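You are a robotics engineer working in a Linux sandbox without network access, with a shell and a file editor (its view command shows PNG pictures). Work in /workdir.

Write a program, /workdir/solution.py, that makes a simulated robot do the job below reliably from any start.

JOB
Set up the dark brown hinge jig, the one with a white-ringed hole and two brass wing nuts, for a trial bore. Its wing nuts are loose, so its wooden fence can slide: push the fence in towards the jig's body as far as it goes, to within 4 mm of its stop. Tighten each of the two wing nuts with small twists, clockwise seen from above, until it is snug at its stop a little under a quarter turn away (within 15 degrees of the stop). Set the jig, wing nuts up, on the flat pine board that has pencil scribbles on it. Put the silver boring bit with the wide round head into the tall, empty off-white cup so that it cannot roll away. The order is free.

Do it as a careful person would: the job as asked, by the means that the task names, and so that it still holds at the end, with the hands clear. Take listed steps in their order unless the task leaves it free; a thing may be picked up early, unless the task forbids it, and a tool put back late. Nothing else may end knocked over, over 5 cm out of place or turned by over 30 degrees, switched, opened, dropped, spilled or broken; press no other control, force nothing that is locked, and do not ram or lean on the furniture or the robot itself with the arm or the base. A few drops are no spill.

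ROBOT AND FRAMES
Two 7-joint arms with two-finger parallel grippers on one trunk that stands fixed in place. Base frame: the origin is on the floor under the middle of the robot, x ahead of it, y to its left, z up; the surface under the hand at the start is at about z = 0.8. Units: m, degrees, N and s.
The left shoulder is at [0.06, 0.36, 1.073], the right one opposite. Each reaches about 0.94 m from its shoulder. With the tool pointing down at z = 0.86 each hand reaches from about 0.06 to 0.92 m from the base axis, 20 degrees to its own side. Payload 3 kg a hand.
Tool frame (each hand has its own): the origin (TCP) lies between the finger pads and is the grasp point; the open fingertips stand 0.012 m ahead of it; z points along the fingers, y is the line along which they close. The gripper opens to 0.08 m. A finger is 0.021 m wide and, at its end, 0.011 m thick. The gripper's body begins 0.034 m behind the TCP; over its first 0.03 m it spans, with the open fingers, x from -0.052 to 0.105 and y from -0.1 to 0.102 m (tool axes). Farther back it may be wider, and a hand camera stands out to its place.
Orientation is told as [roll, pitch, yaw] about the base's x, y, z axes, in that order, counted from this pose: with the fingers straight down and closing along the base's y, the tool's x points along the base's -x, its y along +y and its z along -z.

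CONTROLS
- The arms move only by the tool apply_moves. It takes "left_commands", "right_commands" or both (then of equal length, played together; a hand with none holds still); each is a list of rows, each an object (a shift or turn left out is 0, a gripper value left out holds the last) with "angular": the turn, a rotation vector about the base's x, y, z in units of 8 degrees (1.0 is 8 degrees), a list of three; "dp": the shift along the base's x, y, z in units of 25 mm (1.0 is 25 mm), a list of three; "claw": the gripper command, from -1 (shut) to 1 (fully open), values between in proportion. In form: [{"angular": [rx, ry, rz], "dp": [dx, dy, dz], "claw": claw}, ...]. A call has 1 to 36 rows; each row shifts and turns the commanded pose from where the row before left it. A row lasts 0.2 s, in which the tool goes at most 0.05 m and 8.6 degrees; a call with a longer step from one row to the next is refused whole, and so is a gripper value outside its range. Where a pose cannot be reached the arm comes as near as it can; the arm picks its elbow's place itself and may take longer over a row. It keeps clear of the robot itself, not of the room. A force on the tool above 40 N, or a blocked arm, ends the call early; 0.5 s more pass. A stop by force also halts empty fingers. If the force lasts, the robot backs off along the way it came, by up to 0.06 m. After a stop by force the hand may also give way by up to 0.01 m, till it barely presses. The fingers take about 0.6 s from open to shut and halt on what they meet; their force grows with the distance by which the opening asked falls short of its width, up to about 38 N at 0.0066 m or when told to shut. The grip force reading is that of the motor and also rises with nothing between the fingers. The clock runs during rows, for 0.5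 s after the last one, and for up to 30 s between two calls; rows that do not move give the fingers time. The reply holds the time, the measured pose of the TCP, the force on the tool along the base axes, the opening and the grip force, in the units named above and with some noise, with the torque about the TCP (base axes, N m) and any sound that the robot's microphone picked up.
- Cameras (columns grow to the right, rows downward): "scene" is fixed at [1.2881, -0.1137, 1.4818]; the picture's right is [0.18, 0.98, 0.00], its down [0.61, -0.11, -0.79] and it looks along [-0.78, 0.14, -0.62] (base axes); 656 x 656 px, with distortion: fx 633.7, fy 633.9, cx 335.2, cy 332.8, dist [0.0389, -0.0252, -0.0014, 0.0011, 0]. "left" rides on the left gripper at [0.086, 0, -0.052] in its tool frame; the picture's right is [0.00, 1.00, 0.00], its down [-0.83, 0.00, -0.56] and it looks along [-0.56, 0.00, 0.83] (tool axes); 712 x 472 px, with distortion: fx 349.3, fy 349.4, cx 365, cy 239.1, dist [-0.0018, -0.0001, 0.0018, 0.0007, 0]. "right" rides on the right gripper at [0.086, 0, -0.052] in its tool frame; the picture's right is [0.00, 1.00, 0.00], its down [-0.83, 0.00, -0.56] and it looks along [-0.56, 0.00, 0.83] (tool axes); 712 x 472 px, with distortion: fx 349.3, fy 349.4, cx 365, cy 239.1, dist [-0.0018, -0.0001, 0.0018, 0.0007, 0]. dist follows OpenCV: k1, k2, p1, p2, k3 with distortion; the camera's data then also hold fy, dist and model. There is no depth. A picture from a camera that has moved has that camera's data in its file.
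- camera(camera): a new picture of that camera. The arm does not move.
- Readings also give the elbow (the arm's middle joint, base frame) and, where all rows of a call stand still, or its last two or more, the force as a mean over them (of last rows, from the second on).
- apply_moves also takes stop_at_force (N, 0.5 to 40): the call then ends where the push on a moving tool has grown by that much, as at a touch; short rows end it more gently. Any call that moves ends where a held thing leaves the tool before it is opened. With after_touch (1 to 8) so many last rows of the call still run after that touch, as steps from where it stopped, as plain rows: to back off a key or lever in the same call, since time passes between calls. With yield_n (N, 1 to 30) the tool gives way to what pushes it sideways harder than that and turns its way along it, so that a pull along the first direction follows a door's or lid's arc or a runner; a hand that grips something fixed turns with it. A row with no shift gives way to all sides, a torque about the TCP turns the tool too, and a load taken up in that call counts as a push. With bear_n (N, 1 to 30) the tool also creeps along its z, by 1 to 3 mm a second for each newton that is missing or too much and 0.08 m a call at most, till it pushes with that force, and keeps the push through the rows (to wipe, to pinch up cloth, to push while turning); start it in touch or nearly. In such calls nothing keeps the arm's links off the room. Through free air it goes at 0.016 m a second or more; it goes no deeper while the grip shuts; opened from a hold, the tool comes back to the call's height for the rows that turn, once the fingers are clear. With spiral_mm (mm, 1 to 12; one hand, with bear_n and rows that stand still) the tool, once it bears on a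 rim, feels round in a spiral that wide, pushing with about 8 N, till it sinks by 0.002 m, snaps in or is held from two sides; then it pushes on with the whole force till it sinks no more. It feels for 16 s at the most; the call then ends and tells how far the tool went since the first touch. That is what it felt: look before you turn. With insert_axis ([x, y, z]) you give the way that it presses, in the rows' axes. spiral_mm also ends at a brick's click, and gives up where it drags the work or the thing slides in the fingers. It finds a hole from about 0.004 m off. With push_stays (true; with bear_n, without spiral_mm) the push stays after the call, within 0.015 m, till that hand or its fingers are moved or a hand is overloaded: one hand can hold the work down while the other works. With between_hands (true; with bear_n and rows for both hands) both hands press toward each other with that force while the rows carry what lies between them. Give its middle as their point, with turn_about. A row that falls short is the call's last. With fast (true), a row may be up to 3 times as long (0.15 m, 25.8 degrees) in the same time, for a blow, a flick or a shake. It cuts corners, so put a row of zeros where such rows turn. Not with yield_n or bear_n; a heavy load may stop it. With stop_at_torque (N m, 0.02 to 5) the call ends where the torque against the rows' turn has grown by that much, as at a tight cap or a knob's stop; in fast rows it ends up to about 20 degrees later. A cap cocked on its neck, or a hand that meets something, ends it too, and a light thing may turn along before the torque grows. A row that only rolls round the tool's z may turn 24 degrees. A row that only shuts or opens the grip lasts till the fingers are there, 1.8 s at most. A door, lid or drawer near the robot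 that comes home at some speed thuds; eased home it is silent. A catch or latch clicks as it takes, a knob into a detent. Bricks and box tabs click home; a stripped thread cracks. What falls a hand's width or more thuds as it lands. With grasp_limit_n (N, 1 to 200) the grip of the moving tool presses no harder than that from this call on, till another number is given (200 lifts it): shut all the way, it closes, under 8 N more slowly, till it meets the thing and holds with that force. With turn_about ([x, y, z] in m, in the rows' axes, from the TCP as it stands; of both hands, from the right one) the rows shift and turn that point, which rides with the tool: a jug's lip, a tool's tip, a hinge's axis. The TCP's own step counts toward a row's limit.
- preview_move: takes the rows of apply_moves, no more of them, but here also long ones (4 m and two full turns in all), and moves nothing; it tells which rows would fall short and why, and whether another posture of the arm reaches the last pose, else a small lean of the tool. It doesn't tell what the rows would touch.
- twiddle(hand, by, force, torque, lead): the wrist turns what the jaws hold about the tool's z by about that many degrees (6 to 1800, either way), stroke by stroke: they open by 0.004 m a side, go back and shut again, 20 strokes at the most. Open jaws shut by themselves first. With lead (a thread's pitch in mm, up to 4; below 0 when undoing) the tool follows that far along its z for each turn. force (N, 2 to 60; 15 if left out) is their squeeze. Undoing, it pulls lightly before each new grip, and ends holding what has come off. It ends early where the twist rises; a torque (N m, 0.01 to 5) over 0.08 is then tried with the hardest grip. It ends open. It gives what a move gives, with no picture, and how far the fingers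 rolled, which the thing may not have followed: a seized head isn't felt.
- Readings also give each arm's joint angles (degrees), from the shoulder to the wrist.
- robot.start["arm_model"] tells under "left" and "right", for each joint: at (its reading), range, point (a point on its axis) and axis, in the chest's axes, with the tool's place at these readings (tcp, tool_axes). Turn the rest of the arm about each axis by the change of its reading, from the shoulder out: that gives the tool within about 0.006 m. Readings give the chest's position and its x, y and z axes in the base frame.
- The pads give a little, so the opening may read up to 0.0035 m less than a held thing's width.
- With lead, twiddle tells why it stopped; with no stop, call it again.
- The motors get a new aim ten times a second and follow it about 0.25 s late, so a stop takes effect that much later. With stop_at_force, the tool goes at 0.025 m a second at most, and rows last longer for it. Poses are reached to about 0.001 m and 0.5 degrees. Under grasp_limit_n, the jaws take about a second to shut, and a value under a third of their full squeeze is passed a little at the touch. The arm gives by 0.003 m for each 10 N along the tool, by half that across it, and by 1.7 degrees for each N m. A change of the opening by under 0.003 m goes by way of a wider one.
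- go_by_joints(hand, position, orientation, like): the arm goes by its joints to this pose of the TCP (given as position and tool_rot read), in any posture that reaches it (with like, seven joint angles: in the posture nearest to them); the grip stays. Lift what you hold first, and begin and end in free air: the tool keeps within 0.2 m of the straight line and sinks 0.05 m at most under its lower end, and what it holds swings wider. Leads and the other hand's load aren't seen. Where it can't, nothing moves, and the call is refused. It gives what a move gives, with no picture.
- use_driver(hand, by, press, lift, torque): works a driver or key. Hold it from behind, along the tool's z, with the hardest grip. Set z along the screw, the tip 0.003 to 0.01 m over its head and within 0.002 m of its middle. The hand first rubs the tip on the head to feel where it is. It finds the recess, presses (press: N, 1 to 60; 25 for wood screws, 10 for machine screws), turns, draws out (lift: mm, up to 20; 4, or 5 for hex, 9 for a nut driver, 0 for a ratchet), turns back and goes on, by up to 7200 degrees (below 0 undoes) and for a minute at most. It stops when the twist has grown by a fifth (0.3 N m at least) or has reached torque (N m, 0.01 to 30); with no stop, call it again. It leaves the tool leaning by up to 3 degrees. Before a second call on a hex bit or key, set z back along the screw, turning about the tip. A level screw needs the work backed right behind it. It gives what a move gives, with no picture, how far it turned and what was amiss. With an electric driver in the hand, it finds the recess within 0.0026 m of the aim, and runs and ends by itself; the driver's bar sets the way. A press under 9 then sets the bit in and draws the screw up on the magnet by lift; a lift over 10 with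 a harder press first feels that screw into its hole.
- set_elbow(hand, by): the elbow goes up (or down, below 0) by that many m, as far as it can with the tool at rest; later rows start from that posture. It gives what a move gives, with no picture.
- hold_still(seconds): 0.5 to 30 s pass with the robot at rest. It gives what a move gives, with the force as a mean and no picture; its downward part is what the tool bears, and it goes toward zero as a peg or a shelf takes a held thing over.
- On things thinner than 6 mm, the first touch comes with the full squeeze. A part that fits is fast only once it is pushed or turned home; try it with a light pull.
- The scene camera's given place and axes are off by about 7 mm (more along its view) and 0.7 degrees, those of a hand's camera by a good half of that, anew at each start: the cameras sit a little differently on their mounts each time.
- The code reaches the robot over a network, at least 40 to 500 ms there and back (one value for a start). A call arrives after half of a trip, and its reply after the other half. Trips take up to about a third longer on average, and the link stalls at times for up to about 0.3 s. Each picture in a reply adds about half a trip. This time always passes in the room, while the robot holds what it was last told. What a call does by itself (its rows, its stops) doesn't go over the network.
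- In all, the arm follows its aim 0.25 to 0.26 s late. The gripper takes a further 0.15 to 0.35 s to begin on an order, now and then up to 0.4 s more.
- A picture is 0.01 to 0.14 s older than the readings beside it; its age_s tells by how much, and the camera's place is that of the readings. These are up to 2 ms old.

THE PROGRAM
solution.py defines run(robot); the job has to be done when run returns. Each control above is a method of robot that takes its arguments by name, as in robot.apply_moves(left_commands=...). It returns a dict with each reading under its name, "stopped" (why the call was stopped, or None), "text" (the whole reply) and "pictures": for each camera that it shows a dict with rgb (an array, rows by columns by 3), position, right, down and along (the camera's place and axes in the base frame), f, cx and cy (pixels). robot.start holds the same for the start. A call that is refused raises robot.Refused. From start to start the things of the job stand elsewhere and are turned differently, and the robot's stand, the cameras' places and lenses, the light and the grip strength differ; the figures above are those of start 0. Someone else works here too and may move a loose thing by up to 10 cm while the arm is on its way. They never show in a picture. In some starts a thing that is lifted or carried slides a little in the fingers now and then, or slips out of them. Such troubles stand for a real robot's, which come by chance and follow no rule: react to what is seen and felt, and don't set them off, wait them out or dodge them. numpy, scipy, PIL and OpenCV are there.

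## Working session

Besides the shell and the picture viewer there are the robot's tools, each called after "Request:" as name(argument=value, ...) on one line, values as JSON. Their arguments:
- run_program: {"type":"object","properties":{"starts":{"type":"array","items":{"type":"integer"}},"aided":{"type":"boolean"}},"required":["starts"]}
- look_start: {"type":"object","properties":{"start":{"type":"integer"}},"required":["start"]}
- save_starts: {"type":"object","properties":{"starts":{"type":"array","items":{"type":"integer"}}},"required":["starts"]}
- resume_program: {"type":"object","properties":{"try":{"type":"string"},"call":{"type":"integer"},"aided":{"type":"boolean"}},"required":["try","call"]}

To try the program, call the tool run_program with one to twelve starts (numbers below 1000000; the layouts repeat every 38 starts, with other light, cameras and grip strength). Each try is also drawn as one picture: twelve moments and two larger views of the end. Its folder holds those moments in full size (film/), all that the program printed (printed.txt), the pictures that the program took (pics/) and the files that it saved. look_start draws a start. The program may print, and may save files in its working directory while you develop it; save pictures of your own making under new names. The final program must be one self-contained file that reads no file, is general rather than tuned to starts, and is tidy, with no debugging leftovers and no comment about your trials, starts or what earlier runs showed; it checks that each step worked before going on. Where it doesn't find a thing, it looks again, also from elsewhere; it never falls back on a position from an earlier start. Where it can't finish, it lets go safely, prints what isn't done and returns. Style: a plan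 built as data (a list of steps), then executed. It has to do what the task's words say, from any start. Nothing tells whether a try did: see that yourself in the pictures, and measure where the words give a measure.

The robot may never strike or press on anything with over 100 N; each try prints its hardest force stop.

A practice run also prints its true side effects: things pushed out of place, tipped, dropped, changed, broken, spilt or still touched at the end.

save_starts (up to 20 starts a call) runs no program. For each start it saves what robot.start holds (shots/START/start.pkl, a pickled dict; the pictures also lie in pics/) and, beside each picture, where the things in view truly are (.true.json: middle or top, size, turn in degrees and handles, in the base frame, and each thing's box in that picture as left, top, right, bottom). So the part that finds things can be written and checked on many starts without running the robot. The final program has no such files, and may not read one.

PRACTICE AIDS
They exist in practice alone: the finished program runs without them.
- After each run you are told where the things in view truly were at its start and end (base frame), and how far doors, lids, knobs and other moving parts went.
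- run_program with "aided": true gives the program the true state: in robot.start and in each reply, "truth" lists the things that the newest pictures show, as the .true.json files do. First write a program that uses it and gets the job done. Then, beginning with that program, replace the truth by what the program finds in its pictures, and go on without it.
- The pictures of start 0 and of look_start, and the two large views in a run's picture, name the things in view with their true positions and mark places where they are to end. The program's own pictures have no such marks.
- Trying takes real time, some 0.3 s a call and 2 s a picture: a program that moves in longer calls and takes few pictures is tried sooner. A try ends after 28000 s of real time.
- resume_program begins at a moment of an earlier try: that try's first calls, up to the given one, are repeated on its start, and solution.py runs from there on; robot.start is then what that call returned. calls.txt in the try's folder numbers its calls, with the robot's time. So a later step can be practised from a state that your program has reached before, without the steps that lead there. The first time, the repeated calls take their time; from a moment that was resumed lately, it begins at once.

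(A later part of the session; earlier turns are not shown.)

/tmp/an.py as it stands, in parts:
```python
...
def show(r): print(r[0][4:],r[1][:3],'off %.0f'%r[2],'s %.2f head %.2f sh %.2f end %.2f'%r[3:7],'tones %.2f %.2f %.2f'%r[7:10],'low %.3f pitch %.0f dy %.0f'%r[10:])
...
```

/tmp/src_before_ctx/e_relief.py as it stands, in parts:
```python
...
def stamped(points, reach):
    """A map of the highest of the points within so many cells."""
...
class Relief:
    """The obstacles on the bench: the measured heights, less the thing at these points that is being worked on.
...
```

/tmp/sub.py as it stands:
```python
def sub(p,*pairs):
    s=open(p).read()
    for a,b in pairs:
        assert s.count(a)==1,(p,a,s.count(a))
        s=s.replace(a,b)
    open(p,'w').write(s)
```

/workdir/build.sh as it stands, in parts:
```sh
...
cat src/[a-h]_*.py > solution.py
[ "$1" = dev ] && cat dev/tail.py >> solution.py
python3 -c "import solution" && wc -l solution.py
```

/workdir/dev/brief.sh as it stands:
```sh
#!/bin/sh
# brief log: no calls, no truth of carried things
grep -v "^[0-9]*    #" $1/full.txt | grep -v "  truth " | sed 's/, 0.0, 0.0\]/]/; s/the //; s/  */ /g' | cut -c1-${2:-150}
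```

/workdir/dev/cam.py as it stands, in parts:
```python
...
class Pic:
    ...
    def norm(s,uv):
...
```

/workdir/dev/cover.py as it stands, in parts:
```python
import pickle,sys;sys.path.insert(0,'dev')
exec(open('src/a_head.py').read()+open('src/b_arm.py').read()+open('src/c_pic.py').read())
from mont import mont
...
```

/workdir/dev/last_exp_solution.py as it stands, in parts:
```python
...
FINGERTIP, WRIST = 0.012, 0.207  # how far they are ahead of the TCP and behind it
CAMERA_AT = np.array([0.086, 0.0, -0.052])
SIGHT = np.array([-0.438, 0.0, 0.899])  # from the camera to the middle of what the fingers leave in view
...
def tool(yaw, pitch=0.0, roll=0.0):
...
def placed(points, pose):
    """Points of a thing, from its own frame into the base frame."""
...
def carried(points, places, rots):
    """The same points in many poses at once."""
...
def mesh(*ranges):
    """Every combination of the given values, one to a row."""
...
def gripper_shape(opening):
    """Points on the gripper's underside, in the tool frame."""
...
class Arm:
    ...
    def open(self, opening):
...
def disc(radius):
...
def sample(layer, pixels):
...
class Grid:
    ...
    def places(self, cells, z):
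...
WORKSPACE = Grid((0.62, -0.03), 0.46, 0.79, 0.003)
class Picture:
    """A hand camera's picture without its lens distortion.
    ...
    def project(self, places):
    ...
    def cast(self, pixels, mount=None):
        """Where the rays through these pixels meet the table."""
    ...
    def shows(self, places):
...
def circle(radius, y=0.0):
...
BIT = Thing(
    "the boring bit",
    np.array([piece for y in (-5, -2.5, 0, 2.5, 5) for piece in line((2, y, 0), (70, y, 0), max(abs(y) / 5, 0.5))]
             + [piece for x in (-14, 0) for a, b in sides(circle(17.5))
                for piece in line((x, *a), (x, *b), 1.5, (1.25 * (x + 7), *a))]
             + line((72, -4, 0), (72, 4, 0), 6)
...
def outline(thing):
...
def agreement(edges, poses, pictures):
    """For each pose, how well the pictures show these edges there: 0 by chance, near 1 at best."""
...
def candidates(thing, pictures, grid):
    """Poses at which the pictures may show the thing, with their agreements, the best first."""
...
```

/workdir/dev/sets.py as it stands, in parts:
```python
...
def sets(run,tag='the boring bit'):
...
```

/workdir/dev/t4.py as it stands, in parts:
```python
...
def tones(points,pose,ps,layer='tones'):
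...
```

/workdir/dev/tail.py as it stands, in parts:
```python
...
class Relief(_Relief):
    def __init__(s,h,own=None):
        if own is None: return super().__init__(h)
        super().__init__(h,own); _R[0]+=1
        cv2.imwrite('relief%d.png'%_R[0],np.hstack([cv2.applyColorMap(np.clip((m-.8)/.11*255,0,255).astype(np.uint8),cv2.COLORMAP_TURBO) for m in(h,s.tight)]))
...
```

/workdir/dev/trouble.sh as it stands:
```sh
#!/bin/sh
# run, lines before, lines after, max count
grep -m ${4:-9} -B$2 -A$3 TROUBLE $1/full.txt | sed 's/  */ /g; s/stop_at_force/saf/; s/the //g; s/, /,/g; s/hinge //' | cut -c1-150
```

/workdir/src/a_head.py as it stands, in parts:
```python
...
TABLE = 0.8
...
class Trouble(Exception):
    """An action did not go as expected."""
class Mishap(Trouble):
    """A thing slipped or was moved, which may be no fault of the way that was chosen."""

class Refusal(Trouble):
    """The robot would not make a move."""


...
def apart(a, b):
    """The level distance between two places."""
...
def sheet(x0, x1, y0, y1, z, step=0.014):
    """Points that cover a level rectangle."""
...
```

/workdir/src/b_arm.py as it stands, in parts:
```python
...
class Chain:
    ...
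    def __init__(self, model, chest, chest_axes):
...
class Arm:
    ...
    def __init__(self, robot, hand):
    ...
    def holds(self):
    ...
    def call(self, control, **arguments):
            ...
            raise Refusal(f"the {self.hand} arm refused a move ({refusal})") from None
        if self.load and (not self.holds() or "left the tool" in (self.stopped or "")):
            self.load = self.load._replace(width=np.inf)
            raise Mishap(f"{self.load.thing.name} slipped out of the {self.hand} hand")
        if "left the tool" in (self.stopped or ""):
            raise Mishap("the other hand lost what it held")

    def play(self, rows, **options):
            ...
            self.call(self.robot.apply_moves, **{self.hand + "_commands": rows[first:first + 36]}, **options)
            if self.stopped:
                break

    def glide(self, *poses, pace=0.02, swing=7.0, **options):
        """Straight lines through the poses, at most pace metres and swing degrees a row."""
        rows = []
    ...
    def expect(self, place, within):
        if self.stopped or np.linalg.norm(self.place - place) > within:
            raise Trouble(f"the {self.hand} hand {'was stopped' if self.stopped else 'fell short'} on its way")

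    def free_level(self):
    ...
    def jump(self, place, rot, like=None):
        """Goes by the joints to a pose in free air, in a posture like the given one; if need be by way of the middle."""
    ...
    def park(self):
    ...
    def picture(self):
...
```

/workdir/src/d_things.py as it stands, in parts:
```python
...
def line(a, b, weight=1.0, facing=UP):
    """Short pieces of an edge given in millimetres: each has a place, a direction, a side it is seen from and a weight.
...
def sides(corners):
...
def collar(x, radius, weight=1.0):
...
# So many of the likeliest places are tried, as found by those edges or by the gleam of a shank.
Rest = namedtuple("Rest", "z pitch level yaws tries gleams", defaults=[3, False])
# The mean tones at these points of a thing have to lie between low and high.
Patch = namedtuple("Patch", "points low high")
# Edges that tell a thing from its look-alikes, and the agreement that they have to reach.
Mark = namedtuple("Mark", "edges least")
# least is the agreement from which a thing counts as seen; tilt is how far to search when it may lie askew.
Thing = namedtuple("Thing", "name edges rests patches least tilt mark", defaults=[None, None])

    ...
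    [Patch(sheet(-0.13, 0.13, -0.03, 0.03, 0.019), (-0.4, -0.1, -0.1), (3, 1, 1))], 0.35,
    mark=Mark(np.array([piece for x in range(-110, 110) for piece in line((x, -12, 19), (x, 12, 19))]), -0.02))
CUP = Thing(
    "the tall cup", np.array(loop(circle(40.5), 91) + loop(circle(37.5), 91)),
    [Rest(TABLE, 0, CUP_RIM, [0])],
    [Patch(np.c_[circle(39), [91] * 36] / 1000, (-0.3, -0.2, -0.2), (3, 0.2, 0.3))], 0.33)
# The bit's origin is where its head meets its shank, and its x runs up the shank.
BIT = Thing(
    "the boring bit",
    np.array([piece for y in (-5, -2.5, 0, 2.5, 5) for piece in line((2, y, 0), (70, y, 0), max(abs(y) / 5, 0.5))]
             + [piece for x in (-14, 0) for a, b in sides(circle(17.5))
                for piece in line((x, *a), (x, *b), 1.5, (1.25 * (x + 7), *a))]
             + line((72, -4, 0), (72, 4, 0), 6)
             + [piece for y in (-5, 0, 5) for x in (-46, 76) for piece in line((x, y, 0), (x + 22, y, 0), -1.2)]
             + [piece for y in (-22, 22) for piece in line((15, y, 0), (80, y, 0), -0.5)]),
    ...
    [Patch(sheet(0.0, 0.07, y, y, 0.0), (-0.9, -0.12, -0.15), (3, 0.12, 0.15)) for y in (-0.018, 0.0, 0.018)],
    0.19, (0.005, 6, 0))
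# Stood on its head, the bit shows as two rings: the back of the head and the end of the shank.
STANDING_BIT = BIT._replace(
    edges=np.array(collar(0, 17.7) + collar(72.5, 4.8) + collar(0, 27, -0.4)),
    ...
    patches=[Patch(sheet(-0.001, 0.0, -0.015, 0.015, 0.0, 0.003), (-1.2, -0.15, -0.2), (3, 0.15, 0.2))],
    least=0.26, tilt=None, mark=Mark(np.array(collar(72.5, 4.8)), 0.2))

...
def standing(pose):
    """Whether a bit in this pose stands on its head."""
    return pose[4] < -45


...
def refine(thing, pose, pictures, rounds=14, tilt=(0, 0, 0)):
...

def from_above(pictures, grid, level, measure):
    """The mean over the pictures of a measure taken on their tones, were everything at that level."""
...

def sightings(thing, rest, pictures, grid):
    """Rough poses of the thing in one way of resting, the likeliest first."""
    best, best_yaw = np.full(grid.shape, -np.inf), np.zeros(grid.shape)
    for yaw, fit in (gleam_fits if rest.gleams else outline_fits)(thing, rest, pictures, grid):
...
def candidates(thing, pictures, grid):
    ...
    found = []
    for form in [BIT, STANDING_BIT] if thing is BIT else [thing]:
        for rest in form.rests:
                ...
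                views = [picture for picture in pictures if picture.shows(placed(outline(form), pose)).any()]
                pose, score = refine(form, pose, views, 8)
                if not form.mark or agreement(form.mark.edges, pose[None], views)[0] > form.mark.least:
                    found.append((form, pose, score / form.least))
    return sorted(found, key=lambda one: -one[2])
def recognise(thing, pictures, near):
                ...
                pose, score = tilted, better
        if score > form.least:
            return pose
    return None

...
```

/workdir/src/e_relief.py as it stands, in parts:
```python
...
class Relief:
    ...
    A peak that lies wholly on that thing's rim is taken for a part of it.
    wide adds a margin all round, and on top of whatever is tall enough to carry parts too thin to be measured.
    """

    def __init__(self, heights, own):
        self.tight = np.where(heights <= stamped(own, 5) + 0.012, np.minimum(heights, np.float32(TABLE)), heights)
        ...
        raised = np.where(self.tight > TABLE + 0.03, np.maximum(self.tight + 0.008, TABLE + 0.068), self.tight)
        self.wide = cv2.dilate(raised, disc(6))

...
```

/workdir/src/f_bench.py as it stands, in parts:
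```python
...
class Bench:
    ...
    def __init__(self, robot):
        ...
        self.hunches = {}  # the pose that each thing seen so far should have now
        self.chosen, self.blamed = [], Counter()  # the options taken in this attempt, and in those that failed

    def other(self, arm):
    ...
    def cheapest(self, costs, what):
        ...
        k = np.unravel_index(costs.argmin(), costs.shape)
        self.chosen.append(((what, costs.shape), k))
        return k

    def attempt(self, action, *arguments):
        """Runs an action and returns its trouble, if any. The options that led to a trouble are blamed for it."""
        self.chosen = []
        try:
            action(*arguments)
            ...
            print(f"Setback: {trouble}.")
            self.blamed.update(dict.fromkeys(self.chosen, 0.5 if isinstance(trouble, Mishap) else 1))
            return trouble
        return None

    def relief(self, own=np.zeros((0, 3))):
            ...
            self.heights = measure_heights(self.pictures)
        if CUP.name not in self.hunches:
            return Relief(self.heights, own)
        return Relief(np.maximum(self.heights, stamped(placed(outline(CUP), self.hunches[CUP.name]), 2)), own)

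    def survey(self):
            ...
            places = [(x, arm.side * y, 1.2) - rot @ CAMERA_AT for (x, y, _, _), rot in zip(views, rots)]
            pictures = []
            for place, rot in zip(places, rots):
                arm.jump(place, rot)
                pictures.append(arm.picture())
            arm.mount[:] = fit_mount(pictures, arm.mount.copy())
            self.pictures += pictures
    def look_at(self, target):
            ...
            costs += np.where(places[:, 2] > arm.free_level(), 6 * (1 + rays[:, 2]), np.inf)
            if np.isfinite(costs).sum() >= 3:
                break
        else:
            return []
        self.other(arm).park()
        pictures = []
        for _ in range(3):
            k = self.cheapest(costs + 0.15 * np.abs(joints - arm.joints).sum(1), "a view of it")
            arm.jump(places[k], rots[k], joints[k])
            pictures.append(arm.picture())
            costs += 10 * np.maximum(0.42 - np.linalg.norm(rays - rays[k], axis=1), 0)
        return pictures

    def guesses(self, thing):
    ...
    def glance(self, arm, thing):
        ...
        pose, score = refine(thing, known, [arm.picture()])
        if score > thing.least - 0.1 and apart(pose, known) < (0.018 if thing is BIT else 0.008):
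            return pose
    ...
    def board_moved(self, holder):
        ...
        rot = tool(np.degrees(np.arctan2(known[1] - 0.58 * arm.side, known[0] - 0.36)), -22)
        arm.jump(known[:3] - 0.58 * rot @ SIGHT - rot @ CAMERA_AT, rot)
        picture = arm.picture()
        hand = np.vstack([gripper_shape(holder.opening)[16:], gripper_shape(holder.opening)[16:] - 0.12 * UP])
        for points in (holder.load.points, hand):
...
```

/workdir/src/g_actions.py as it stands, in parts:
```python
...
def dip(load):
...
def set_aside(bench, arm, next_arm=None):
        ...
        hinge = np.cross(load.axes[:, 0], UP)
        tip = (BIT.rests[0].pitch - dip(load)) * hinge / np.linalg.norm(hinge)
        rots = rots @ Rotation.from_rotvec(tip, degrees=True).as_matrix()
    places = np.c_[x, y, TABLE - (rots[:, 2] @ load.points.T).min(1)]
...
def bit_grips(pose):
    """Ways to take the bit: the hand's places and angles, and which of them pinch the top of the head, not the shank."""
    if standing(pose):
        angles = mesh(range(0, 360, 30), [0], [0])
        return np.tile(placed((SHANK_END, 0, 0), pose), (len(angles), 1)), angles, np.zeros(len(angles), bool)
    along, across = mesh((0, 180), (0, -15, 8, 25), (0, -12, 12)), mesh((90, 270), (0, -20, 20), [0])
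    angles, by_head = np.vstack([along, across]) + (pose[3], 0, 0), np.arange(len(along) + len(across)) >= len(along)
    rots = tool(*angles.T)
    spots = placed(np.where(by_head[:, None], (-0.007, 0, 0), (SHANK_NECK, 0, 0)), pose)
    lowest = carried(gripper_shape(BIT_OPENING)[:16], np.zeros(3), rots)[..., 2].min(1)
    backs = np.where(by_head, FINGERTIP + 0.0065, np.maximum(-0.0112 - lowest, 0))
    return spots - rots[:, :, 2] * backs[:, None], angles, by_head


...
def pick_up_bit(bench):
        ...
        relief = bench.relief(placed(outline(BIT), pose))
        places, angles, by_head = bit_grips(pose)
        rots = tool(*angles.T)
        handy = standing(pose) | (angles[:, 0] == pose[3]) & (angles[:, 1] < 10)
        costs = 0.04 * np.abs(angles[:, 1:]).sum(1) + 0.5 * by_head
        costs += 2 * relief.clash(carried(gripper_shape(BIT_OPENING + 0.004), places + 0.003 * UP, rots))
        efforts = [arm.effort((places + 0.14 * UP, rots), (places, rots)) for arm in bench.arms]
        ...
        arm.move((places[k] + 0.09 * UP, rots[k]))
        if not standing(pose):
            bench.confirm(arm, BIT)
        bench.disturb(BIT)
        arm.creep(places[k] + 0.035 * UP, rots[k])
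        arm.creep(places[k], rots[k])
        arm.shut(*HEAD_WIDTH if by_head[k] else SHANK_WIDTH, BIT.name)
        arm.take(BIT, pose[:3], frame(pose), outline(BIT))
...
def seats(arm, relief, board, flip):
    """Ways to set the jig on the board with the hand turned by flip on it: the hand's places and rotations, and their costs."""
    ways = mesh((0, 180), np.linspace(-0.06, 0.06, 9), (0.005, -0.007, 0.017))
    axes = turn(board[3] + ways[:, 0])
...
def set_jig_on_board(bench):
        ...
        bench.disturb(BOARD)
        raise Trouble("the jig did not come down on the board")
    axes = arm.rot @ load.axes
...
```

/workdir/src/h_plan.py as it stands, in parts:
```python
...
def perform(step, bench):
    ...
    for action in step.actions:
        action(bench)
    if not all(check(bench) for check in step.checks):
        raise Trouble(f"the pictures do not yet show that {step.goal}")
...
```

```bash
cd /workdir && grep -v "   #" runs/036_start185/full.txt | head -24 | cut -c1-140; echo; sh dev/brief.sh runs/036_start186 120 | head -16;  sh dev/trouble.sh runs/036_start184 7 8 1; grep -h "glance the boring" runs/03[1-6]*/full.txt | awk '{print $6}' | sort -n | tr '\n' ' '
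```

```text
66  see the tall cup 0.68 [0.388, 0.618, 0.8, -9.256, 0.0, 0.0] clutter 0.139 err [ 0.3 -0.3 -0. ] 0.0
66 ACTION pick_up_bit
96  see the boring bit 0.26 [0.356, -0.38, 0.816, 34.721, 9.0, 0.0] err [ 0.8 -0.6 -0. ] -0.3
96  choose the boring bit [1, 0] of (2, 30) 0.69 first 2.98
125  glance the boring bit 0.09 moved 0.1 err [ 0.9 -0.5 -0. ] -4.6
125 TROUBLE the boring bit is no longer where it was seen
130 ACTION pick_up_bit
140  see the boring bit 0.25 [0.355, -0.38, 0.816, 35.096, 9.0, 0.0] err [-0.  -0.6 -0. ] 0.1
140  choose the boring bit [1, 0] of (2, 30) 0.69 first 2.98
168  glance the boring bit 0.09 moved 1.1 err [ 1.  -0.2 -0. ] -4.4
168 TROUBLE the boring bit is no longer where it was seen
172 ACTION pick_up_bit
183  see the boring bit 0.28 [0.357, -0.381, 0.816, 34.93, 9.0, 0.0] err [ 1.4 -1.4 -0. ] -0.1
183  choose the boring bit [1, 6] of (2, 30) 0.86 first 3.04
216  glance the boring bit 0.12 moved 0.3 err [ 1.5 -1.1 -0. ] -3.6
219   truth hinge cup bit [0.378, -0.364, 0.818] 35.0 -> [0.319, -0.359, 0.817] 28.0 22
222 TROUBLE the fingers are 0 mm apart, so they do not hold the boring bit
228 ACTION pick_up_bit
238  see the boring bit 0.33 [0.295, -0.373, 0.816, 24.939, 9.0, 0.0] err [ 0.5 -0.8  7. ] -3.1
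263  see the boring bit 0.29 [0.295, -0.373, 0.816, 24.167, 9.0, 0.0] err [ 0.6 -0.8  7. ] -3.8
263  choose the boring bit [0, 12] of (2, 30) 2.78 first 8.00
299  glance the boring bit 0.25 moved 1.0 err [ 1.5 -1.1  7. ] -3.6
306  choose a bare spot [59] of (300,) 1.27 first inf
311   truth hinge cup bit [0.32, -0.361, 0.817] 28.0 -> [0.32, -0.361, 0.902] 28.0 22

80 see tall cup 0.70 [0.304, 0.28, 0.8, -0.171] clutter 0.121 err [ 0.4 0.8 -0. ] 0.0
80 ACTION pick_up_bit
114 see boring bit 0.38 [0.979, 0.516, 0.808, 0.074, 2.238, 0.0] err [509.9 882.3 -7.6] -146.9
143 see boring bit 
178 see boring bit 0.27 [0.469, -0.366, 0.816, 145.783, 9.0, 0.0] err [-0.2 -0.5 -0. ] -1.2
178 choose boring bit [0, 6] of (2, 30) 0.74 first inf
212 glance boring bit 0.17 moved 1.5 err [-1.5 0.3 -0. ] -0.2
220 ACTION hand_over_bit
220 choose a place to hand bit over [65] of (78,) 0.62 first 2.67
256 ACTION lower_bit_into_cup
256 choose tall cup [25] of (60,) 0.12 first 5.55
261 glance tall cup 0.51 moved 1.9 err [-0.3 -0.9 -0. ] 0.0
293 see tall cup 0.73 [0.304, 0.28, 0.8, -13.141] clutter 0.541 err [ 0.3 0.6 -0. ] 0.0
323 see hinge jig 0.70 [0.714, -0.089, 0.8, 142.148] gap 0.0200 wings [80.0, 80.0] true [0.02, 80.0, 80.0] err [-0.6 -0.
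323 ACTION slide_jig_clear
351 see scribbled board 0.77 [0.317, 0.074, 0.8, 117.429] err [ 0.4 0.8 -0. ] 0.4
261 glance jig 0.61 moved 0.5 err [-0.4 0.1 -0. ] -0.3
265 #122 apply r 17 {'saf': 6} [0.7292,-0.1348,0.8515] [7.9,-0.2,47.8] F [0.4,-0.3,0.5] o 0.08 
267 #123 apply r 4 {'saf': 6} [0.7291,-0.1346,0.8347] [7.9,-0.2,47.8] F [-0.3,-0.1,-0.2] o 0.08 
268 #124 apply r 3 [0.7201,-0.127,0.8349] [7.8,-0.1,47.7] F [0.9,-1.4,-0.4] o 0.08 
269 #125 apply r 4 {'saf': 8} [0.7184,-0.1247,0.8301] [0.0,0.1,47.7] F [0.4,-0.3,0.6] o 0.08 
271 truth boring jig [0.759,-0.161,0.812] -132.0 -> [0.749,-0.153,0.812] -132.0 0
271 #126 apply r 1 [0.7181,-0.1245,0.8296] [-0.1,0.1,47.7] F [2.9,-0.5,1.6] o 0.0537 stopped in row 1 (right hand): held thing left tool; comma 
271 TROUBLE other hand lost what it held
272 #127 apply r 1 [0.7175,-0.1241,0.8293] [0.0,0.1,47.7] F [-0.3,-0.2,0.5] o 0.0593 
274 #128 apply r 7 [0.7162,-0.124,0.8784] [-0.1,0.1,47.7] F [0.4,0.2,-0.7] o 0.0593 
275 #129 apply r 5 [0.7149,-0.1238,0.9695] [-0.1,0.1,47.7] F [-0.5,0.0,-0.8] o 0.0593 
277 #130 go_by r 0 [0.732,-0.1185,1.0126] [-0.1,25.8,120.1] F [-0.4,0.2,-0.2] o 0.0593 
281 #133 go_by r 0 [0.704,-0.1374,1.0094] [-18.2,10.1,59.9] F [-0.4,-0.5,-0.1] o 0.0593 
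286 #136 go_by r 0 [0.7312,-0.1103,1.0098] [18.0,9.9,-150.1] F [0.3,-0.9,0.7] o 0.0593 
287 see jig 0.75 [0.748,-0.153,0.8,227.592,0.0,0.0] gap 0.0000 wings [81.0,80.0] true [-0.0,80.0,80.0] err [-0.6 0.4 -0. ] -0.4
287 ACTION slide_jig_clear
0.09 0.09 0.10 0.12 0.12 0.12 0.12 0.12 0.12 0.13 0.13 0.13 0.13 0.13 0.13 0.13 0.13 0.14 0.15 0.15 0.15 0.15 0.16 0.16 0.17 0.17 0.17 0.17 0.17 0.17 0.17 0.17 0.17 0.17 0.18 0.18 0.18 0.18 0.19 0.19 0.19 0.20 0.20 0.21 0.21 0.22 0.23 0.23 0.24 0.25 0.27 0.31 0.35 
```

```bash
cd /workdir && grep -h "left the tool" runs/*/full.txt | sed 's/.* o \([0-9.]*\) \(.\{0,40\}\).*/\1 \2/' | sort -n | awk '$1>0.001'; grep -h "left the tool" runs/*/full.txt | wc -l; cat > /tmp/v.py <<'E'
import sys; sys.path.insert(0,'/workdir/dev')
from sets import *
load,fs,pose,T=list(sets('036_start186'))[0]
ims=[]
for p,f in zip(load(),fs):
    u,v=p.project(pose[None,:3])[0].astype(int); u=np.clip(u,0,700); v=np.clip(v,0,460)
    im=cv2.imread(f)
    for a,b in p.project(placed(outline(BIT),pose)): cv2.circle(im,(int(a),int(b)),0,(0,0,255))
    ims.append(cv2.resize(im,None,fx=.6,fy=.6,interpolation=cv2.INTER_AREA))
cv2.imwrite('/tmp/a.png',np.hstack(ims))
E
python3 /tmp/v.py
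```

```text
0.0448 stopped (right hand): the held thing lef
0.0449 stopped (left hand): the held thing left
0.0537 stopped in row 1 (right hand): the held 
14
```

View /tmp/a.png

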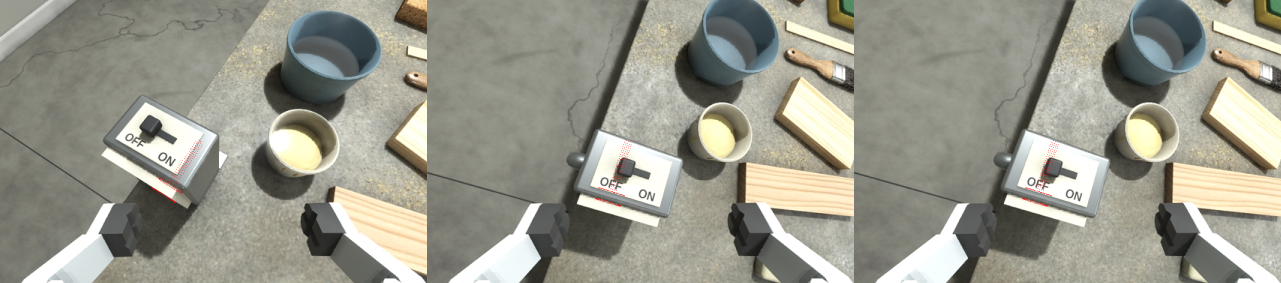

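```bash
cd /workdir && cat >> dev/sets.py <<'E'
def surveys(run):
    """Each run of 12 pictures from survey height."""
    D=pickle.load(open(f'/workdir/runs/{run}/log.pkl','rb')); L=D['log']
    fs=sorted(glob.glob(f'/workdir/runs/{run}/pics/*.png'),key=lambda f:int(f.split('/')[-1].split('_')[0]))[3:]
    idx=[i for i,l in enumerate(L) if abs(l['pic']['position'][2]-1.2)<.012 and 'tag' not in l]
    for j in range(0,len(idx)-11,12):
        ii=idx[j:j+12]
        def load(ii=ii): return [Picture(dict(L[i]['pic'],rgb=cv2.imread(fs[i])[...,::-1]),D['mounts'][L[i]['hand']],L[i]['opening']) for i in ii]
        yield load,[fs[i] for i in ii],L[ii[-1]]['truth']
E
cat > /tmp/s.py <<'E'
import sys; sys.path.insert(0,'/workdir/dev')
from sets import *
E=BIT.edges; pos=E[:,9]>0
HEAD=E[pos&(E[:,0]<0.001)]; SH=E[pos&(E[:,0]>=0.001)&(E[:,9]<2)]
for run in sys.argv[1:]:
    for load,fs,T in list(surveys(run))[:1]:
        P=load(); c=np.array(T['hinge cup bit']['centre']); out=''
        tr=False;nf=0
        for f,q,sh in candidates(BIT,P,WORKSPACE):
            off=np.linalg.norm(placed((.0275,0,0),q)-c)<.03
            if off and tr or not off and nf>=1: continue
            tr|=off; nf+=not off
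            V=[p for p in P if p.shows(placed(outline(f),q)).any()]
            out+=' | %s %.2f h%.2f s%.2f'%('T' if off else 'f' if f is BIT else 'st',sh,agreement(HEAD,q[None],V)[0],agreement(SH,q[None],V)[0])
        print(run[9:],out,flush=True)
E
(python3 /tmp/s.py $(ls runs | grep -E '^03[456]') > /tmp/o1 2>&1 &) ; timeout 560 python3 /tmp/s.py $(ls runs | grep -E '^03[012]') ; sleep 30; cat /tmp/o1
```

```text
157  | T 1.07 h0.18 s0.55 | f 0.54 h0.10 s0.57Traceback (most recent call last):
  File "/tmp/s.py", line 6, in <module>
    for load,fs,T in list(surveys(run))[:1]:
                     ~~~~^^^^^^^^^^^^^^
  File "/workdir/dev/sets.py", line 14, in surveys
    D=pickle.load(open(f'/workdir/runs/{run}/log.pkl','rb')); L=D['log']
                  ~~~~^^^^^^^^^^^^^^^^^^^^^^^^^^^^^^^^^^^^^
FileNotFoundError: [Errno 2] No such file or directory: '/workdir/runs/030_start4/log.pkl'
```

```bash
cd /workdir && timeout 570 python3 /tmp/s.py $(ls runs | grep -E '^03[12]'); cat /tmp/o1
```

```text
130  | T 1.70 h0.30 s0.57 | f 0.65 h0.07 s0.40
143  | T 1.60 h0.24 s0.62 | f 0.69 h0.13 s0.46
152  | T 1.51 h0.28 s0.43 | f 0.60 h-0.11 s0.51
154  | T 1.52 h0.29 s0.49 | f 0.72 h0.18 s0.30
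155  | T 1.26 h0.18 s0.58 | st 0.65 h0.15 s0.03
157  | T 1.10 h0.19 s0.55 | f 0.75 h0.21 s0.25
160  | T 1.84 h0.31 s0.66 | st 0.87 h0.14 s-0.25
162  | T 1.41 h0.24 s0.42 | f 0.61 h0.08 s0.50
165  | T 1.37 h0.24 s0.53 | f 0.77 h0.10 s0.50
166  | T 1.52 h0.26 s0.52 | f 0.59 h0.14 s0.19
167  | T 1.75 h0.21 s0.63 | st 0.84 h0.14 s-0.10
157  | T 1.07 h0.18 s0.55 | f 0.54 h0.10 s0.57
160  | T 1.85 h0.32 s0.65 | f 0.55 h0.12 s0.27
167  | T 1.58 h0.18 s0.63 | st 0.85 h0.14 s-0.09
173  | T 1.98 h0.34 s0.62 | f 0.65 h0.22 s0.30
177  | T 1.56 h0.23 s0.57 | f 0.61 h0.20 s0.21
178  | T 1.71 h0.25 s0.59 | f 0.53 h0.16 s0.16
179  | T 1.81 h0.31 s0.62 | st 0.61 h0.23 s-0.05
180  | T 1.39 h0.25 s0.49 | f 0.81 h0.16 s0.42
182  | T 1.68 h0.22 s0.57 | st 0.63 h0.08 s0.11
184  | T 1.34 h0.19 s0.47 | f 0.84 h0.00 s0.62
185  | T 1.45 h0.25 s0.56 | f 0.86 h0.17 s0.43
186  | f 1.84 h0.31 s0.55 | T 1.55 h0.26 s0.56
```

```bash
cd /workdir && cp -r src dev/src_036 && cat > /tmp/e.py <<'E'
import sys; sys.path.insert(0,'/tmp')
from sub import sub
sub('src/a_head.py',
('''class Refusal(Trouble):''','''class Touch(Trouble):
    """A hand met something that the height map does not show."""


class Refusal(Trouble):'''))
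sub('src/b_arm.py',
('''        if self.load and (not self.holds() or "left the tool" in (self.stopped or "")):
            self.load = self.load._replace(width=np.inf)
            raise Mishap(f"{self.load.thing.name} slipped out of the {self.hand} hand")
        if "left the tool" in (self.stopped or ""):
''','''        if self.load and not self.holds():
            raise Mishap(f"{self.load.thing.name} slipped out of the {self.hand} hand")
        if self.stopped and "left the tool" in self.stopped and f"{self.hand} hand" not in self.stopped:
'''),
('''        if self.stopped or np.linalg.norm(self.place - place) > within:
            raise Trouble(f"the {self.hand} hand {'was stopped' if self.stopped else 'fell short'} on its way")
''','''        if self.stopped:
            raise Touch(f"the {self.hand} hand was stopped on its way")
        if np.linalg.norm(self.place - place) > within:
            raise Trouble(f"the {self.hand} hand fell short on its way")
'''))
sub('src/d_things.py',
('''Rest = namedtuple("Rest", "z pitch level yaws tries gleams", defaults=[3, False])
''','''Rest = namedtuple("Rest", "z pitch level yaws tries gleams", defaults=[3, False])
ANY_SLANT = Rest(None, None, None, None, 12)
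'''),
('''Thing = namedtuple("Thing", "name edges rests patches least tilt mark", defaults=[None, None])''',
 '''Thing = namedtuple("Thing", "name edges rests patches least tilt marks", defaults=[None, ()])'''),
('''    mark=Mark(np.array([piece for x in range(-110, 110) for piece in line((x, -12, 19), (x, 12, 19))]), -0.02))''',
 '''    marks=[Mark(np.array([piece for x in range(-110, 110) for piece in line((x, -12, 19), (x, 12, 19))]), -0.02)])'''),
('''BIT = Thing(
    "the boring bit",
    np.array([piece for y in (-5, -2.5, 0, 2.5, 5) for piece in line((2, y, 0), (70, y, 0), max(abs(y) / 5, 0.5))]
             + [piece for x in (-14, 0) for a, b in sides(circle(17.5))
                for piece in line((x, *a), (x, *b), 1.5, (1.25 * (x + 7), *a))]
             + line((72, -4, 0), (72, 4, 0), 6)
''','''SHANK = [piece for y in (-5, -2.5, 0, 2.5, 5) for piece in line((2, y, 0), (70, y, 0), max(abs(y) / 5, 0.5))]
HEAD = [piece for x in (-14, 0) for a, b in sides(circle(17.5))
        for piece in line((x, *a), (x, *b), 1.5, (1.25 * (x + 7), *a))]
BIT = Thing(
    "the boring bit",
    np.array(SHANK + HEAD + line((72, -4, 0), (72, 4, 0), 6)
'''),
('''    0.19, (0.005, 6, 0))
''','''    0.19, (0.005, 6, 0), [Mark(np.array(SHANK), 0.29), Mark(np.array(HEAD), 0.08)])
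PROPPED_BIT = BIT._replace(
    rests=[ANY_SLANT], least=0.215,
    patches=[Patch(sheet(0.0, 0.07, 0.0, 0.0, 0.0, 0.005), (-0.6, -0.06, -0.1), (3, 0.06, 0.07))])
'''),
('''tilt=None, mark=Mark(np.array(collar(72.5, 4.8)), 0.2))''','''tilt=None, marks=[Mark(np.array(collar(72.5, 4.8)), 0.2)])'''),
('''    return pose[4] < -45''','''    return pose[4] < -80'''),
('''def from_above(''','''def marked_like(thing, pose, pictures):
    return all(agreement(mark.edges, pose[None], pictures)[0] > mark.least for mark in thing.marks)


def from_above('''),
('''def sightings(thing, rest, pictures, grid):
    """Rough poses of the thing in one way of resting, the likeliest first."""
''','''def straight_edges(picture):
    """The longer straight edges in a picture, each as the rays through its two ends."""
    ends = cv2.createLineSegmentDetector().detect(np.uint8(np.clip(128 + 90 * picture.tones[..., 0], 0, 255)))[0]
    ends = np.zeros((1, 2, 2)) if ends is None else ends.reshape(-1, 2, 2)
    ends = ends[(apart(ends[:, 0], ends[:, 1]) > 22) & (sample(picture.clear, ends).min(1) > 0.99)]
    return picture.cast(ends.reshape(-1, 2)).reshape(-1, 2, 3) - picture.pose()[0]


def slanted_sightings(thing, pictures):
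    """Rough poses of a bit at any slant, the likeliest first: wherever two straight edges could be one shank."""
    shanks = []
    for (eye, rays), (other_eye, others) in itertools.permutations([(p.pose()[0], straight_edges(p)) for p in pictures], 2):
        normals = np.cross(others[:, 0], others[:, 1])
        reach = (normals @ (other_eye - eye))[:, None, None] / (np.einsum("mk,nek->mne", normals, rays) + 1e-12)
        m, n = np.nonzero((reach > 0.5).all(2) & (reach < 1.01).all(2))
        ends = eye + rays[n] * reach[m, n, :, None]
        middles, lengths = ends.mean(1) - other_eye, np.linalg.norm(ends[:, 1] - ends[:, 0], axis=1)
        overlap = (np.cross(others[m, 0], middles) * np.cross(middles, others[m, 1])).sum(1) > 0
        ends = ends[overlap & (lengths > 0.025) & (lengths < 0.08) & (ends[..., 2].min(1) < TABLE + 0.06)]
        shanks += [ends, ends[:, ::-1]]
    necks, tips = np.concatenate(shanks + [np.zeros((0, 2, 3))]).swapaxes(0, 1)
    ways = (tips - necks) / np.linalg.norm(tips - necks, axis=1, keepdims=True)
    angles = np.degrees([np.arctan2(ways[:, 1], ways[:, 0]), -np.arcsin(ways[:, 2]), np.zeros(len(ways))]).T
    poses = np.vstack([np.c_[necks - 0.004 * ways, angles], np.c_[tips - 0.071 * ways, angles]])
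    scores = [agreement(thing.edges[::3], poses[k:k + 5000], pictures) for k in range(0, len(poses), 5000)]
    poses = poses[np.argsort(-np.concatenate(scores + [[]]))[:400]]
    return poses[np.sort(np.unique(poses // (0.015, 0.015, 0.03, 45, 90, 1), axis=0, return_index=True)[1])]


def sightings(thing, rest, pictures, grid):
    """Rough poses of the thing in one way of resting, the likeliest first."""
    if rest is ANY_SLANT:
        return slanted_sightings(thing, pictures)
'''),
('''    for form in [BIT, STANDING_BIT] if thing is BIT else [thing]:''','''    for form in [BIT, PROPPED_BIT, STANDING_BIT] if thing is BIT else [thing]:'''),
('''                pose, score = refine(form, pose, views, 8)
                if not form.mark or agreement(form.mark.edges, pose[None], views)[0] > form.mark.least:
''','''                if len(views) < 2:
                    continue
                pose, score = refine(form, pose, views, 16, form.tilt) if rest is ANY_SLANT else refine(form, pose, views, 8)
                if marked_like(form, pose, views) and coloured_like(form, pose, views):
'''),
('''        if score > form.least:
            return pose
''','''        if score > form.least and marked_like(form, pose, pictures):
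            return pose
'''))
E
python3 /tmp/e.py && cat > dev/regress.py <<'E'
import sys,time; sys.path.insert(0,'/workdir/dev')
from sets import *
for run in sys.argv[1:]:
  for tag,n in (('the boring bit',19),('the hinge jig',1),('the scribbled board',1)):
    for load,fs,old,T in list(sets(run,tag))[:n]:
        P=load(); tr=T['hinge cup bit']; c=np.array(tr['centre']); t=time.time()
        near=P[0].cast(np.array([[365,190.]]))[0]
        if tag!='the boring bit' and apart(c,near)<.3: continue
        q=recognise(BIT,P,near)
        off=lambda q: 'None' if q is None else '%.0f'%(1000*np.linalg.norm(placed((.0275,0,0),q)-c))
        base=min(np.linalg.norm(a.place-b.place) for a,b in itertools.combinations(P,2))
        if tag=='the boring bit' or q is not None:
            print(run[:3],run[9:],fs[0].split('/')[-1][:3],tag[4:9],'old',off(old) if tag=='the boring bit' else '-','new',off(q),'' if q is None else 'z %.3f p %.0f'%(q[2],q[4]),'dist %.2f base %.2f %.0fs'%(apart(c,near),base,time.time()-t),flush=True)
E
(python3 dev/regress.py $(ls runs | grep -E '^03[456]') > /tmp/o1 2>&1 &) ; timeout 570 python3 dev/regress.py $(ls runs | grep -E '^03[123]') > /tmp/o2 2>&1; sleep 5; cat /tmp/o1 /tmp/o2 | awk '!($6<9 && $8<9 && $12==9)'; cat /tmp/o1 /tmp/o2 | wc -l
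```

```text
034 160 093 borin old 5 new 7 z 0.817 p 7 dist 0.07 base 0.11 17s
034 160 153 borin old 6 new 5 z 0.815 p 6 dist 0.02 base 0.11 27s
035 177 064 borin old 6 new 4 z 0.817 p 7 dist 0.02 base 0.11 19s
035 179 065 borin old 6 new 4 z 0.818 p 7 dist 0.01 base 0.11 21s
035 179 097 borin old 6 new 5 z 0.816 p 6 dist 0.02 base 0.11 20s
031 143 095 borin old 6 new 6 z 0.815 p 6 dist 0.02 base 0.11 22s
031 143 134 borin old None new None  dist 0.18 base 0.11 16s
032 157 063 borin old 670 new None  dist 0.67 base 0.11 21s
032 157 087 borin old 667 new None  dist 0.67 base 0.11 29s
032 157 110 borin old 652 new None  dist 0.66 base 0.11 25s
032 157 134 borin old 674 new None  dist 0.64 base 0.11 27s
032 157 155 borin old 657 new None  dist 0.68 base 0.11 20s
31
```

```bash
cd /workdir && pkill -f regress.py; cat > /tmp/p.py <<'E'
import sys,time,cProfile,pstats; sys.path.insert(0,'/workdir/dev')
from sets import *
load,fs,old,T=list(sets('036_start188'))[2]
P=load(); near=P[0].cast(np.array([[365,190.]]))[0]
pr=cProfile.Profile(); pr.enable(); print(recognise(BIT,P,near)); pr.disable()
pstats.Stats(pr).sort_stats('cumtime').print_stats(16)
load,fs,T=list(surveys('036_start188'))[1]
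P=load(); t=time.time()
pr=cProfile.Profile(); pr.enable(); C=candidates(BIT,P,WORKSPACE); pr.disable()
for f,q,s in C[:5]: print(f is PROPPED_BIT,np.round(q,3),s)
pstats.Stats(pr).sort_stats('cumtime').print_stats(12)
E
python3 /tmp/p.py | grep -v '^$' | cut -c1-130
```

```text
[  0.50455      0.17057064   0.82073232  38.48918494 -38.37100606
   0.        ]
         405131 function calls (405099 primitive calls) in 15.086 seconds
   Ordered by: cumulative time
   List reduced from 322 to 16 due to restriction <16>
   ncalls  tottime  percall  cumtime  percall filename:lineno(function)
        1    0.000    0.000   15.085   15.085 <string>:741(recognise)
        1    0.006    0.006   14.533   14.533 <string>:725(candidates)
       89    0.131    0.001   12.737    0.143 <string>:612(refine)
     1011    3.316    0.003   12.667    0.013 <string>:595(agreement)
     6336    3.103    0.000    3.696    0.001 <string>:414(project)
    15551    2.163    0.000    2.163    0.000 {method 'reduce' of 'numpy.ufunc' objects}
        5    0.044    0.009    1.952    0.390 <string>:712(sightings)
     6919    0.074    0.000    1.827    0.000 <string>:342(sample)
      122    0.055    0.000    1.579    0.013 <string>:666(gleam_fits)
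     6919    1.574    0.000    1.574    0.000 {remap}
     2040    0.065    0.000    1.354    0.001 <string>:671(shifted)
    10327    0.032    0.000    1.223    0.000 {method 'sum' of 'numpy.ndarray' objects}
     2040    1.026    0.001    1.026    0.001 {warpAffine}
      240    0.064    0.000    0.972    0.004 {built-in method builtins.sum}
True [   0.692   -0.571    0.832 -179.758   12.105    0.   ] 0.6913237308572626
False [  0.513  -0.809   0.812  -4.134 -90.      0.   ] 0.3551688236217671
         568598 function calls in 23.813 seconds
   Ordered by: cumulative time
   List reduced from 225 to 12 due to restriction <12>
   ncalls  tottime  percall  cumtime  percall filename:lineno(function)
        1    0.013    0.013   23.812   23.812 <string>:725(candidates)
      970    4.588    0.005   16.834    0.017 <string>:595(agreement)
       86    0.135    0.002   15.531    0.181 <string>:612(refine)
        5    0.148    0.030    7.284    1.457 <string>:712(sightings)
    10169    4.364    0.000    5.204    0.001 <string>:414(project)
      122    0.224    0.002    4.108    0.034 <string>:666(gleam_fits)
    22968    3.343    0.000    3.343    0.000 {method 'reduce' of 'numpy.ufunc' objects}
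     2040    0.142    0.000    3.178    0.002 <string>:671(shifted)
     2040    2.505    0.001    2.505    0.001 {warpAffine}
    12610    0.116    0.000    2.432    0.000 <string>:342(sample)
      240    0.234    0.001    2.320    0.010 {built-in method builtins.sum}
    12610    2.049    0.000    2.049    0.000 {remap}
```

```bash
cd /workdir && cat > /tmp/p.py <<'E'
import sys,time; sys.path.insert(0,'/workdir/dev')
from sets import *
q0=np.array([0.50455,0.17057,0.82073,38.5,-38.4,0])
for load,fs,T in list(surveys('036_start188'))[1:4]:
    P=load(); V=[p for p in P if p.shows(placed(outline(BIT),q0)).any()]
    q,s=refine(BIT,q0,V,14,BIT.tilt)
    print(len(V),np.round(q,3),'%.2f'%s,[round(float(agreement(m.edges,q[None],V)[0]),2) for m in BIT.marks],coloured_like(PROPPED_BIT,q,V),[len(straight_edges(p)) for p in P])
    S=slanted_sightings(PROPPED_BIT,P); ok=[coloured_like(PROPPED_BIT,p,P) for p in S]
    d=np.array([np.linalg.norm(placed((.03,0,0),p)-placed((.03,0,0),q)) for p in S])
    print(len(S),sum(ok),[(int(k),sum(ok[:k]),np.round(S[k,3:5]).tolist()) for k in np.nonzero(d<.015)[0]])
E
python3 /tmp/p.py
```

```text
5 [  0.504   0.171   0.823  36.538 -42.788   0.   ] 0.24 [0.46, 0.26] True [106, 46, 79, 43, 41, 31, 85, 21, 143, 98, 29, 18]
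202 77 []
4 [  0.505   0.171   0.82   38.935 -38.904   0.   ] 0.30 [0.59, 0.26] True [43, 105, 78, 35, 38, 32, 26, 97, 142, 24, 29, 22]
246 92 [(0, 0, [38.0, -41.0]), (4, 3, [36.0, -43.0]), (170, 64, [-143.0, 45.0])]
5 [  0.504   0.171   0.822  39.548 -38.345   0.   ] 0.25 [0.47, 0.28] True [106, 51, 80, 48, 37, 37, 82, 16, 140, 102, 31, 18]
209 74 []
```

```bash
cd /workdir && cat > /tmp/e.py <<'E'
import sys; sys.path.insert(0,'/tmp')
from sub import sub
sub('src/d_things.py',
('''                if len(views) < 2:
''','''                if len(views) < min(2, len(pictures)):
'''),
('''(apart(ends[:, 0], ends[:, 1]) > 22)''','''(apart(ends[:, 0], ends[:, 1]) > 16)'''))
sub('src/e_relief.py',
('''    wide adds a margin all round, and on top''','''    wide adds a berth of so many cells all round, and some on top'''),
('''    def __init__(self, heights, own):''','''    def __init__(self, heights, own, berth):'''),
('''cv2.dilate(raised, disc(6))''','''cv2.dilate(raised, disc(berth))'''))
sub('src/f_bench.py',
('''        self.chosen, self.blamed = [], Counter()  # the options taken in this attempt, and in those that failed
''','''        self.chosen = {}  # the options taken in this attempt, each with the share of the blame that it would get
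        self.blamed = Counter()
        self.berth = 6  # it grows with each unforeseen touch
'''),
('''        self.chosen.append(((what, costs.shape), k))
''','''        self.chosen[(what, costs.shape), k] = 1.0
'''),
('''        self.chosen = []
        try:''','''        self.chosen = {}
        try:'''),
('''            self.blamed.update(dict.fromkeys(self.chosen, 0.5 if isinstance(trouble, Mishap) else 1))
            return trouble
        return None
''','''            if isinstance(trouble, Mishap):
                self.excuse()
            if isinstance(trouble, Touch):
                self.berth = min(self.berth + 4, 14)
            self.blamed.update(self.chosen)
            return trouble
        return None

    def excuse(self):
        """Halves the blame that the options taken so far would get."""
        self.chosen = {option: share / 2 for option, share in self.chosen.items()}
'''),
('''        if CUP.name not in self.hunches:
            return Relief(self.heights, own)
        return Relief(np.maximum(self.heights, stamped(placed(outline(CUP), self.hunches[CUP.name]), 2)), own)
''','''        rim = placed(outline(CUP), self.hunches[CUP.name]) if CUP.name in self.hunches else np.zeros((0, 3))
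        return Relief(np.maximum(self.heights, stamped(rim, 2)), own, self.berth)
'''),
('''            if np.isfinite(costs).sum() >= 3:
                break
        else:
            return []
        self.other(arm).park()
        pictures = []
        for _ in range(3):
            k = self.cheapest(costs + 0.15 * np.abs(joints - arm.joints).sum(1), "a view of it")
            arm.jump(places[k], rots[k], joints[k])
            pictures.append(arm.picture())
            costs += 10 * np.maximum(0.42 - np.linalg.norm(rays - rays[k], axis=1), 0)
        return pictures
''','''            views, posture = [], arm.joints
            while len(views) < 3 and np.isfinite(costs.min()):
                k = self.cheapest(costs + 0.15 * np.abs(joints - posture).sum(1), "a view of it")
                posture, gaps = joints[k], np.linalg.norm(rays - rays[k], axis=1)
                views.append((places[k], rots[k], posture))
                costs += np.where(gaps > 0.15, 10 * np.maximum(0.42 - gaps, 0), np.inf)
            if len(views) == 3:
                self.other(arm).park()
                return [arm.picture_from(*view) for view in views]
        return []
'''),
('''            pictures = []
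            for place, rot in zip(places, rots):
                arm.jump(place, rot)
                pictures.append(arm.picture())
''','''            pictures = [arm.picture_from(place, rot) for place, rot in zip(places, rots)]
'''),
('''        arm.jump(known[:3] - 0.58 * rot @ SIGHT - rot @ CAMERA_AT, rot)
        picture = arm.picture()
''','''        picture = arm.picture_from(known[:3] - 0.58 * rot @ SIGHT - rot @ CAMERA_AT, rot)
'''),
('''(0.018 if thing is BIT else 0.008)''','''0.008'''))
open('src/b_arm.py','a').write('''
    def picture_from(self, place, rot, like=None):
        self.jump(place, rot, like)
        return self.picture()
''')
sub('src/g_actions.py',
('''        tip = (BIT.rests[0].pitch - dip(load)) * hinge / np.linalg.norm(hinge)
''','''        tip = np.clip(BIT.rests[0].pitch - dip(load), -25, 25) * hinge / np.linalg.norm(hinge)
'''),
('''    """Ways to take the bit: the hand's places and angles, and which of them pinch the top of the head, not the shank."""
    if standing(pose):
        angles = mesh(range(0, 360, 30), [0], [0])
        return np.tile(placed((SHANK_END, 0, 0), pose), (len(angles), 1)), angles, np.zeros(len(angles), bool)
    along, across = mesh((0, 180), (0, -15, 8, 25), (0, -12, 12)), mesh((90, 270), (0, -20, 20), [0])
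    angles, by_head = np.vstack([along, across]) + (pose[3], 0, 0), np.arange(len(along) + len(across)) >= len(along)
    rots = tool(*angles.T)
    spots = placed(np.where(by_head[:, None], (-0.007, 0, 0), (SHANK_NECK, 0, 0)), pose)
    lowest = carried(gripper_shape(BIT_OPENING)[:16], np.zeros(3), rots)[..., 2].min(1)
    backs = np.where(by_head, FINGERTIP + 0.0065, np.maximum(-0.0112 - lowest, 0))
    return spots - rots[:, :, 2] * backs[:, None], angles, by_head
''','''    """Ways to take the bit: the hand's places and angles, and how far up the shank each is; below 0 is the head's top."""
    if standing(pose):
        ways = mesh([SHANK_END], range(0, 360, 30), [0], [0])
    else:
        ways = mesh((SHANK_NECK, 0.04, SHANK_END), (0, 180), (0, -15, 8, 25), (0, -12, 12))
        if abs(pose[4]) < 20:
            ways = np.vstack([ways, mesh([-0.007], (90, 270), (0, -20, 20), [0])])
    alongs, angles = ways[:, 0], ways[:, 1:] + (pose[3], 0, 0)
    spots, rots = placed(np.outer(alongs, (1, 0, 0)), pose), tool(*angles.T)
    lowest = carried(gripper_shape(BIT_OPENING)[:16], spots, rots)[..., 2].min(1)
    backs = np.maximum(np.maximum(spots[:, 2] - 0.0112, TABLE + 0.002) - lowest, 0)
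    backs[alongs < 0] = FINGERTIP + 0.0065
    return spots - rots[:, :, 2] * backs[:, None], angles, alongs
'''),
('''        places, angles, by_head = bit_grips(pose)
        rots = tool(*angles.T)
        handy = standing(pose) | (angles[:, 0] == pose[3]) & (angles[:, 1] < 10)
        costs = 0.04 * np.abs(angles[:, 1:]).sum(1) + 0.5 * by_head
''','''        places, angles, alongs = bit_grips(pose)
        rots, dips = tool(*angles.T), pose[4] - angles[:, 1]
        handy = standing(pose) | (alongs == SHANK_NECK) & (angles[:, 0] == pose[3]) & (-5 < dips) & (dips < 30)
        costs = 0.04 * np.abs(angles[:, 1:]).sum(1) + 0.5 * (alongs < 0) + 8 * np.abs(alongs - SHANK_NECK)
'''),
('''        if not standing(pose):
            bench.confirm(arm, BIT)
''',''),
('''HEAD_WIDTH if by_head[k] else''','''HEAD_WIDTH if alongs[k] < 0 else'''),
('''np.linspace(-0.06, 0.06, 9), (0.005, -0.007, 0.017))''','''np.linspace(-0.06, 0.06, 9), (0.005, -0.005, -0.014, 0.017))'''),
('''        raise Trouble("the jig did not come down on the board")''','''        raise (Touch if arm.stopped else Trouble)("the jig did not come down on the board")'''))
sub('src/h_plan.py',
('''        action(bench)
''','''        bench.excuse()
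        action(bench)
'''))
sub('dev/tail.py',
('''    def __init__(s,h,own=None):
        if own is None: return super().__init__(h)
        super().__init__(h,own); _R[0]+=1''','''    def __init__(s,h,own,b):
        super().__init__(h,own,b); _R[0]+=1'''))
E
python3 /tmp/e.py && ./build.sh dev && cat > /tmp/p.py <<'E'
import sys,time; sys.path.insert(0,'/workdir/dev')
from sets import *
class R: start=pickle.load(open('/workdir/shots/0/start.pkl','rb'))
b=Bench(R)
for a in b.arms: a.park=lambda:0; a.picture_from=lambda p,r,j:p+r@CAMERA_AT
for x in (.18,.22,.9,.95,1.0,1.05):
    print(x,[ (lambda v:'%.2f'%min(np.linalg.norm(p-q) for p,q in itertools.combinations(v,2)) if v else None)(b.look_at(np.array([x,y,.82]))) for y in (-.7,-.36,0,.15,.36,.55,.7)])
q0=np.array([0.50455,0.17057,0.82073,38.5,-38.4,0])
for load,fs,T in list(surveys('036_start188'))[1:3]:
    P=load(); t=time.time()
    S=slanted_sightings(PROPPED_BIT,P); ok=[coloured_like(PROPPED_BIT,p,P) for p in S]
    d=np.array([np.linalg.norm(placed((.03,0,0),p)-placed((.03,0,0),q0)) for p in S])
    print(time.time()-t,len(S),sum(ok),[(int(k),sum(ok[:k]),np.round(S[k,3:5]).tolist()) for k in np.nonzero(d<.015)[0]])
E
python3 /tmp/p.py; grep -n "^9[0-3] " runs/036_start188/calls.txt
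```

```text
1615 solution.py
0.18 ['0.11', '0.05', '0.11', '0.11', '0.05', '0.11', '0.11']
0.22 ['0.11', '0.08', '0.11', '0.11', '0.08', '0.11', '0.11']
0.9 ['0.12', '0.11', '0.11', '0.11', '0.11', '0.11', '0.11']
0.95 ['0.08', '0.11', '0.07', '0.11', '0.11', '0.11', '0.08']
1.0 [None, '0.07', '0.05', '0.07', '0.07', '0.07', None]
1.05 [None, '0.08', None, None, '0.08', '0.05', None]
2.5278520584106445 222 75 []
2.1098577976226807 243 93 [(0, 0, [38.0, -41.0]), (4, 3, [36.0, -43.0]), (16, 11, [38.0, -40.0]), (221, 84, [-143.0, 45.0])]
90:90 208.2 s apply_moves
91:91 209.4 s apply_moves
92:92 211.4 s apply_moves
93:93 214.5 s go_by_joints
```

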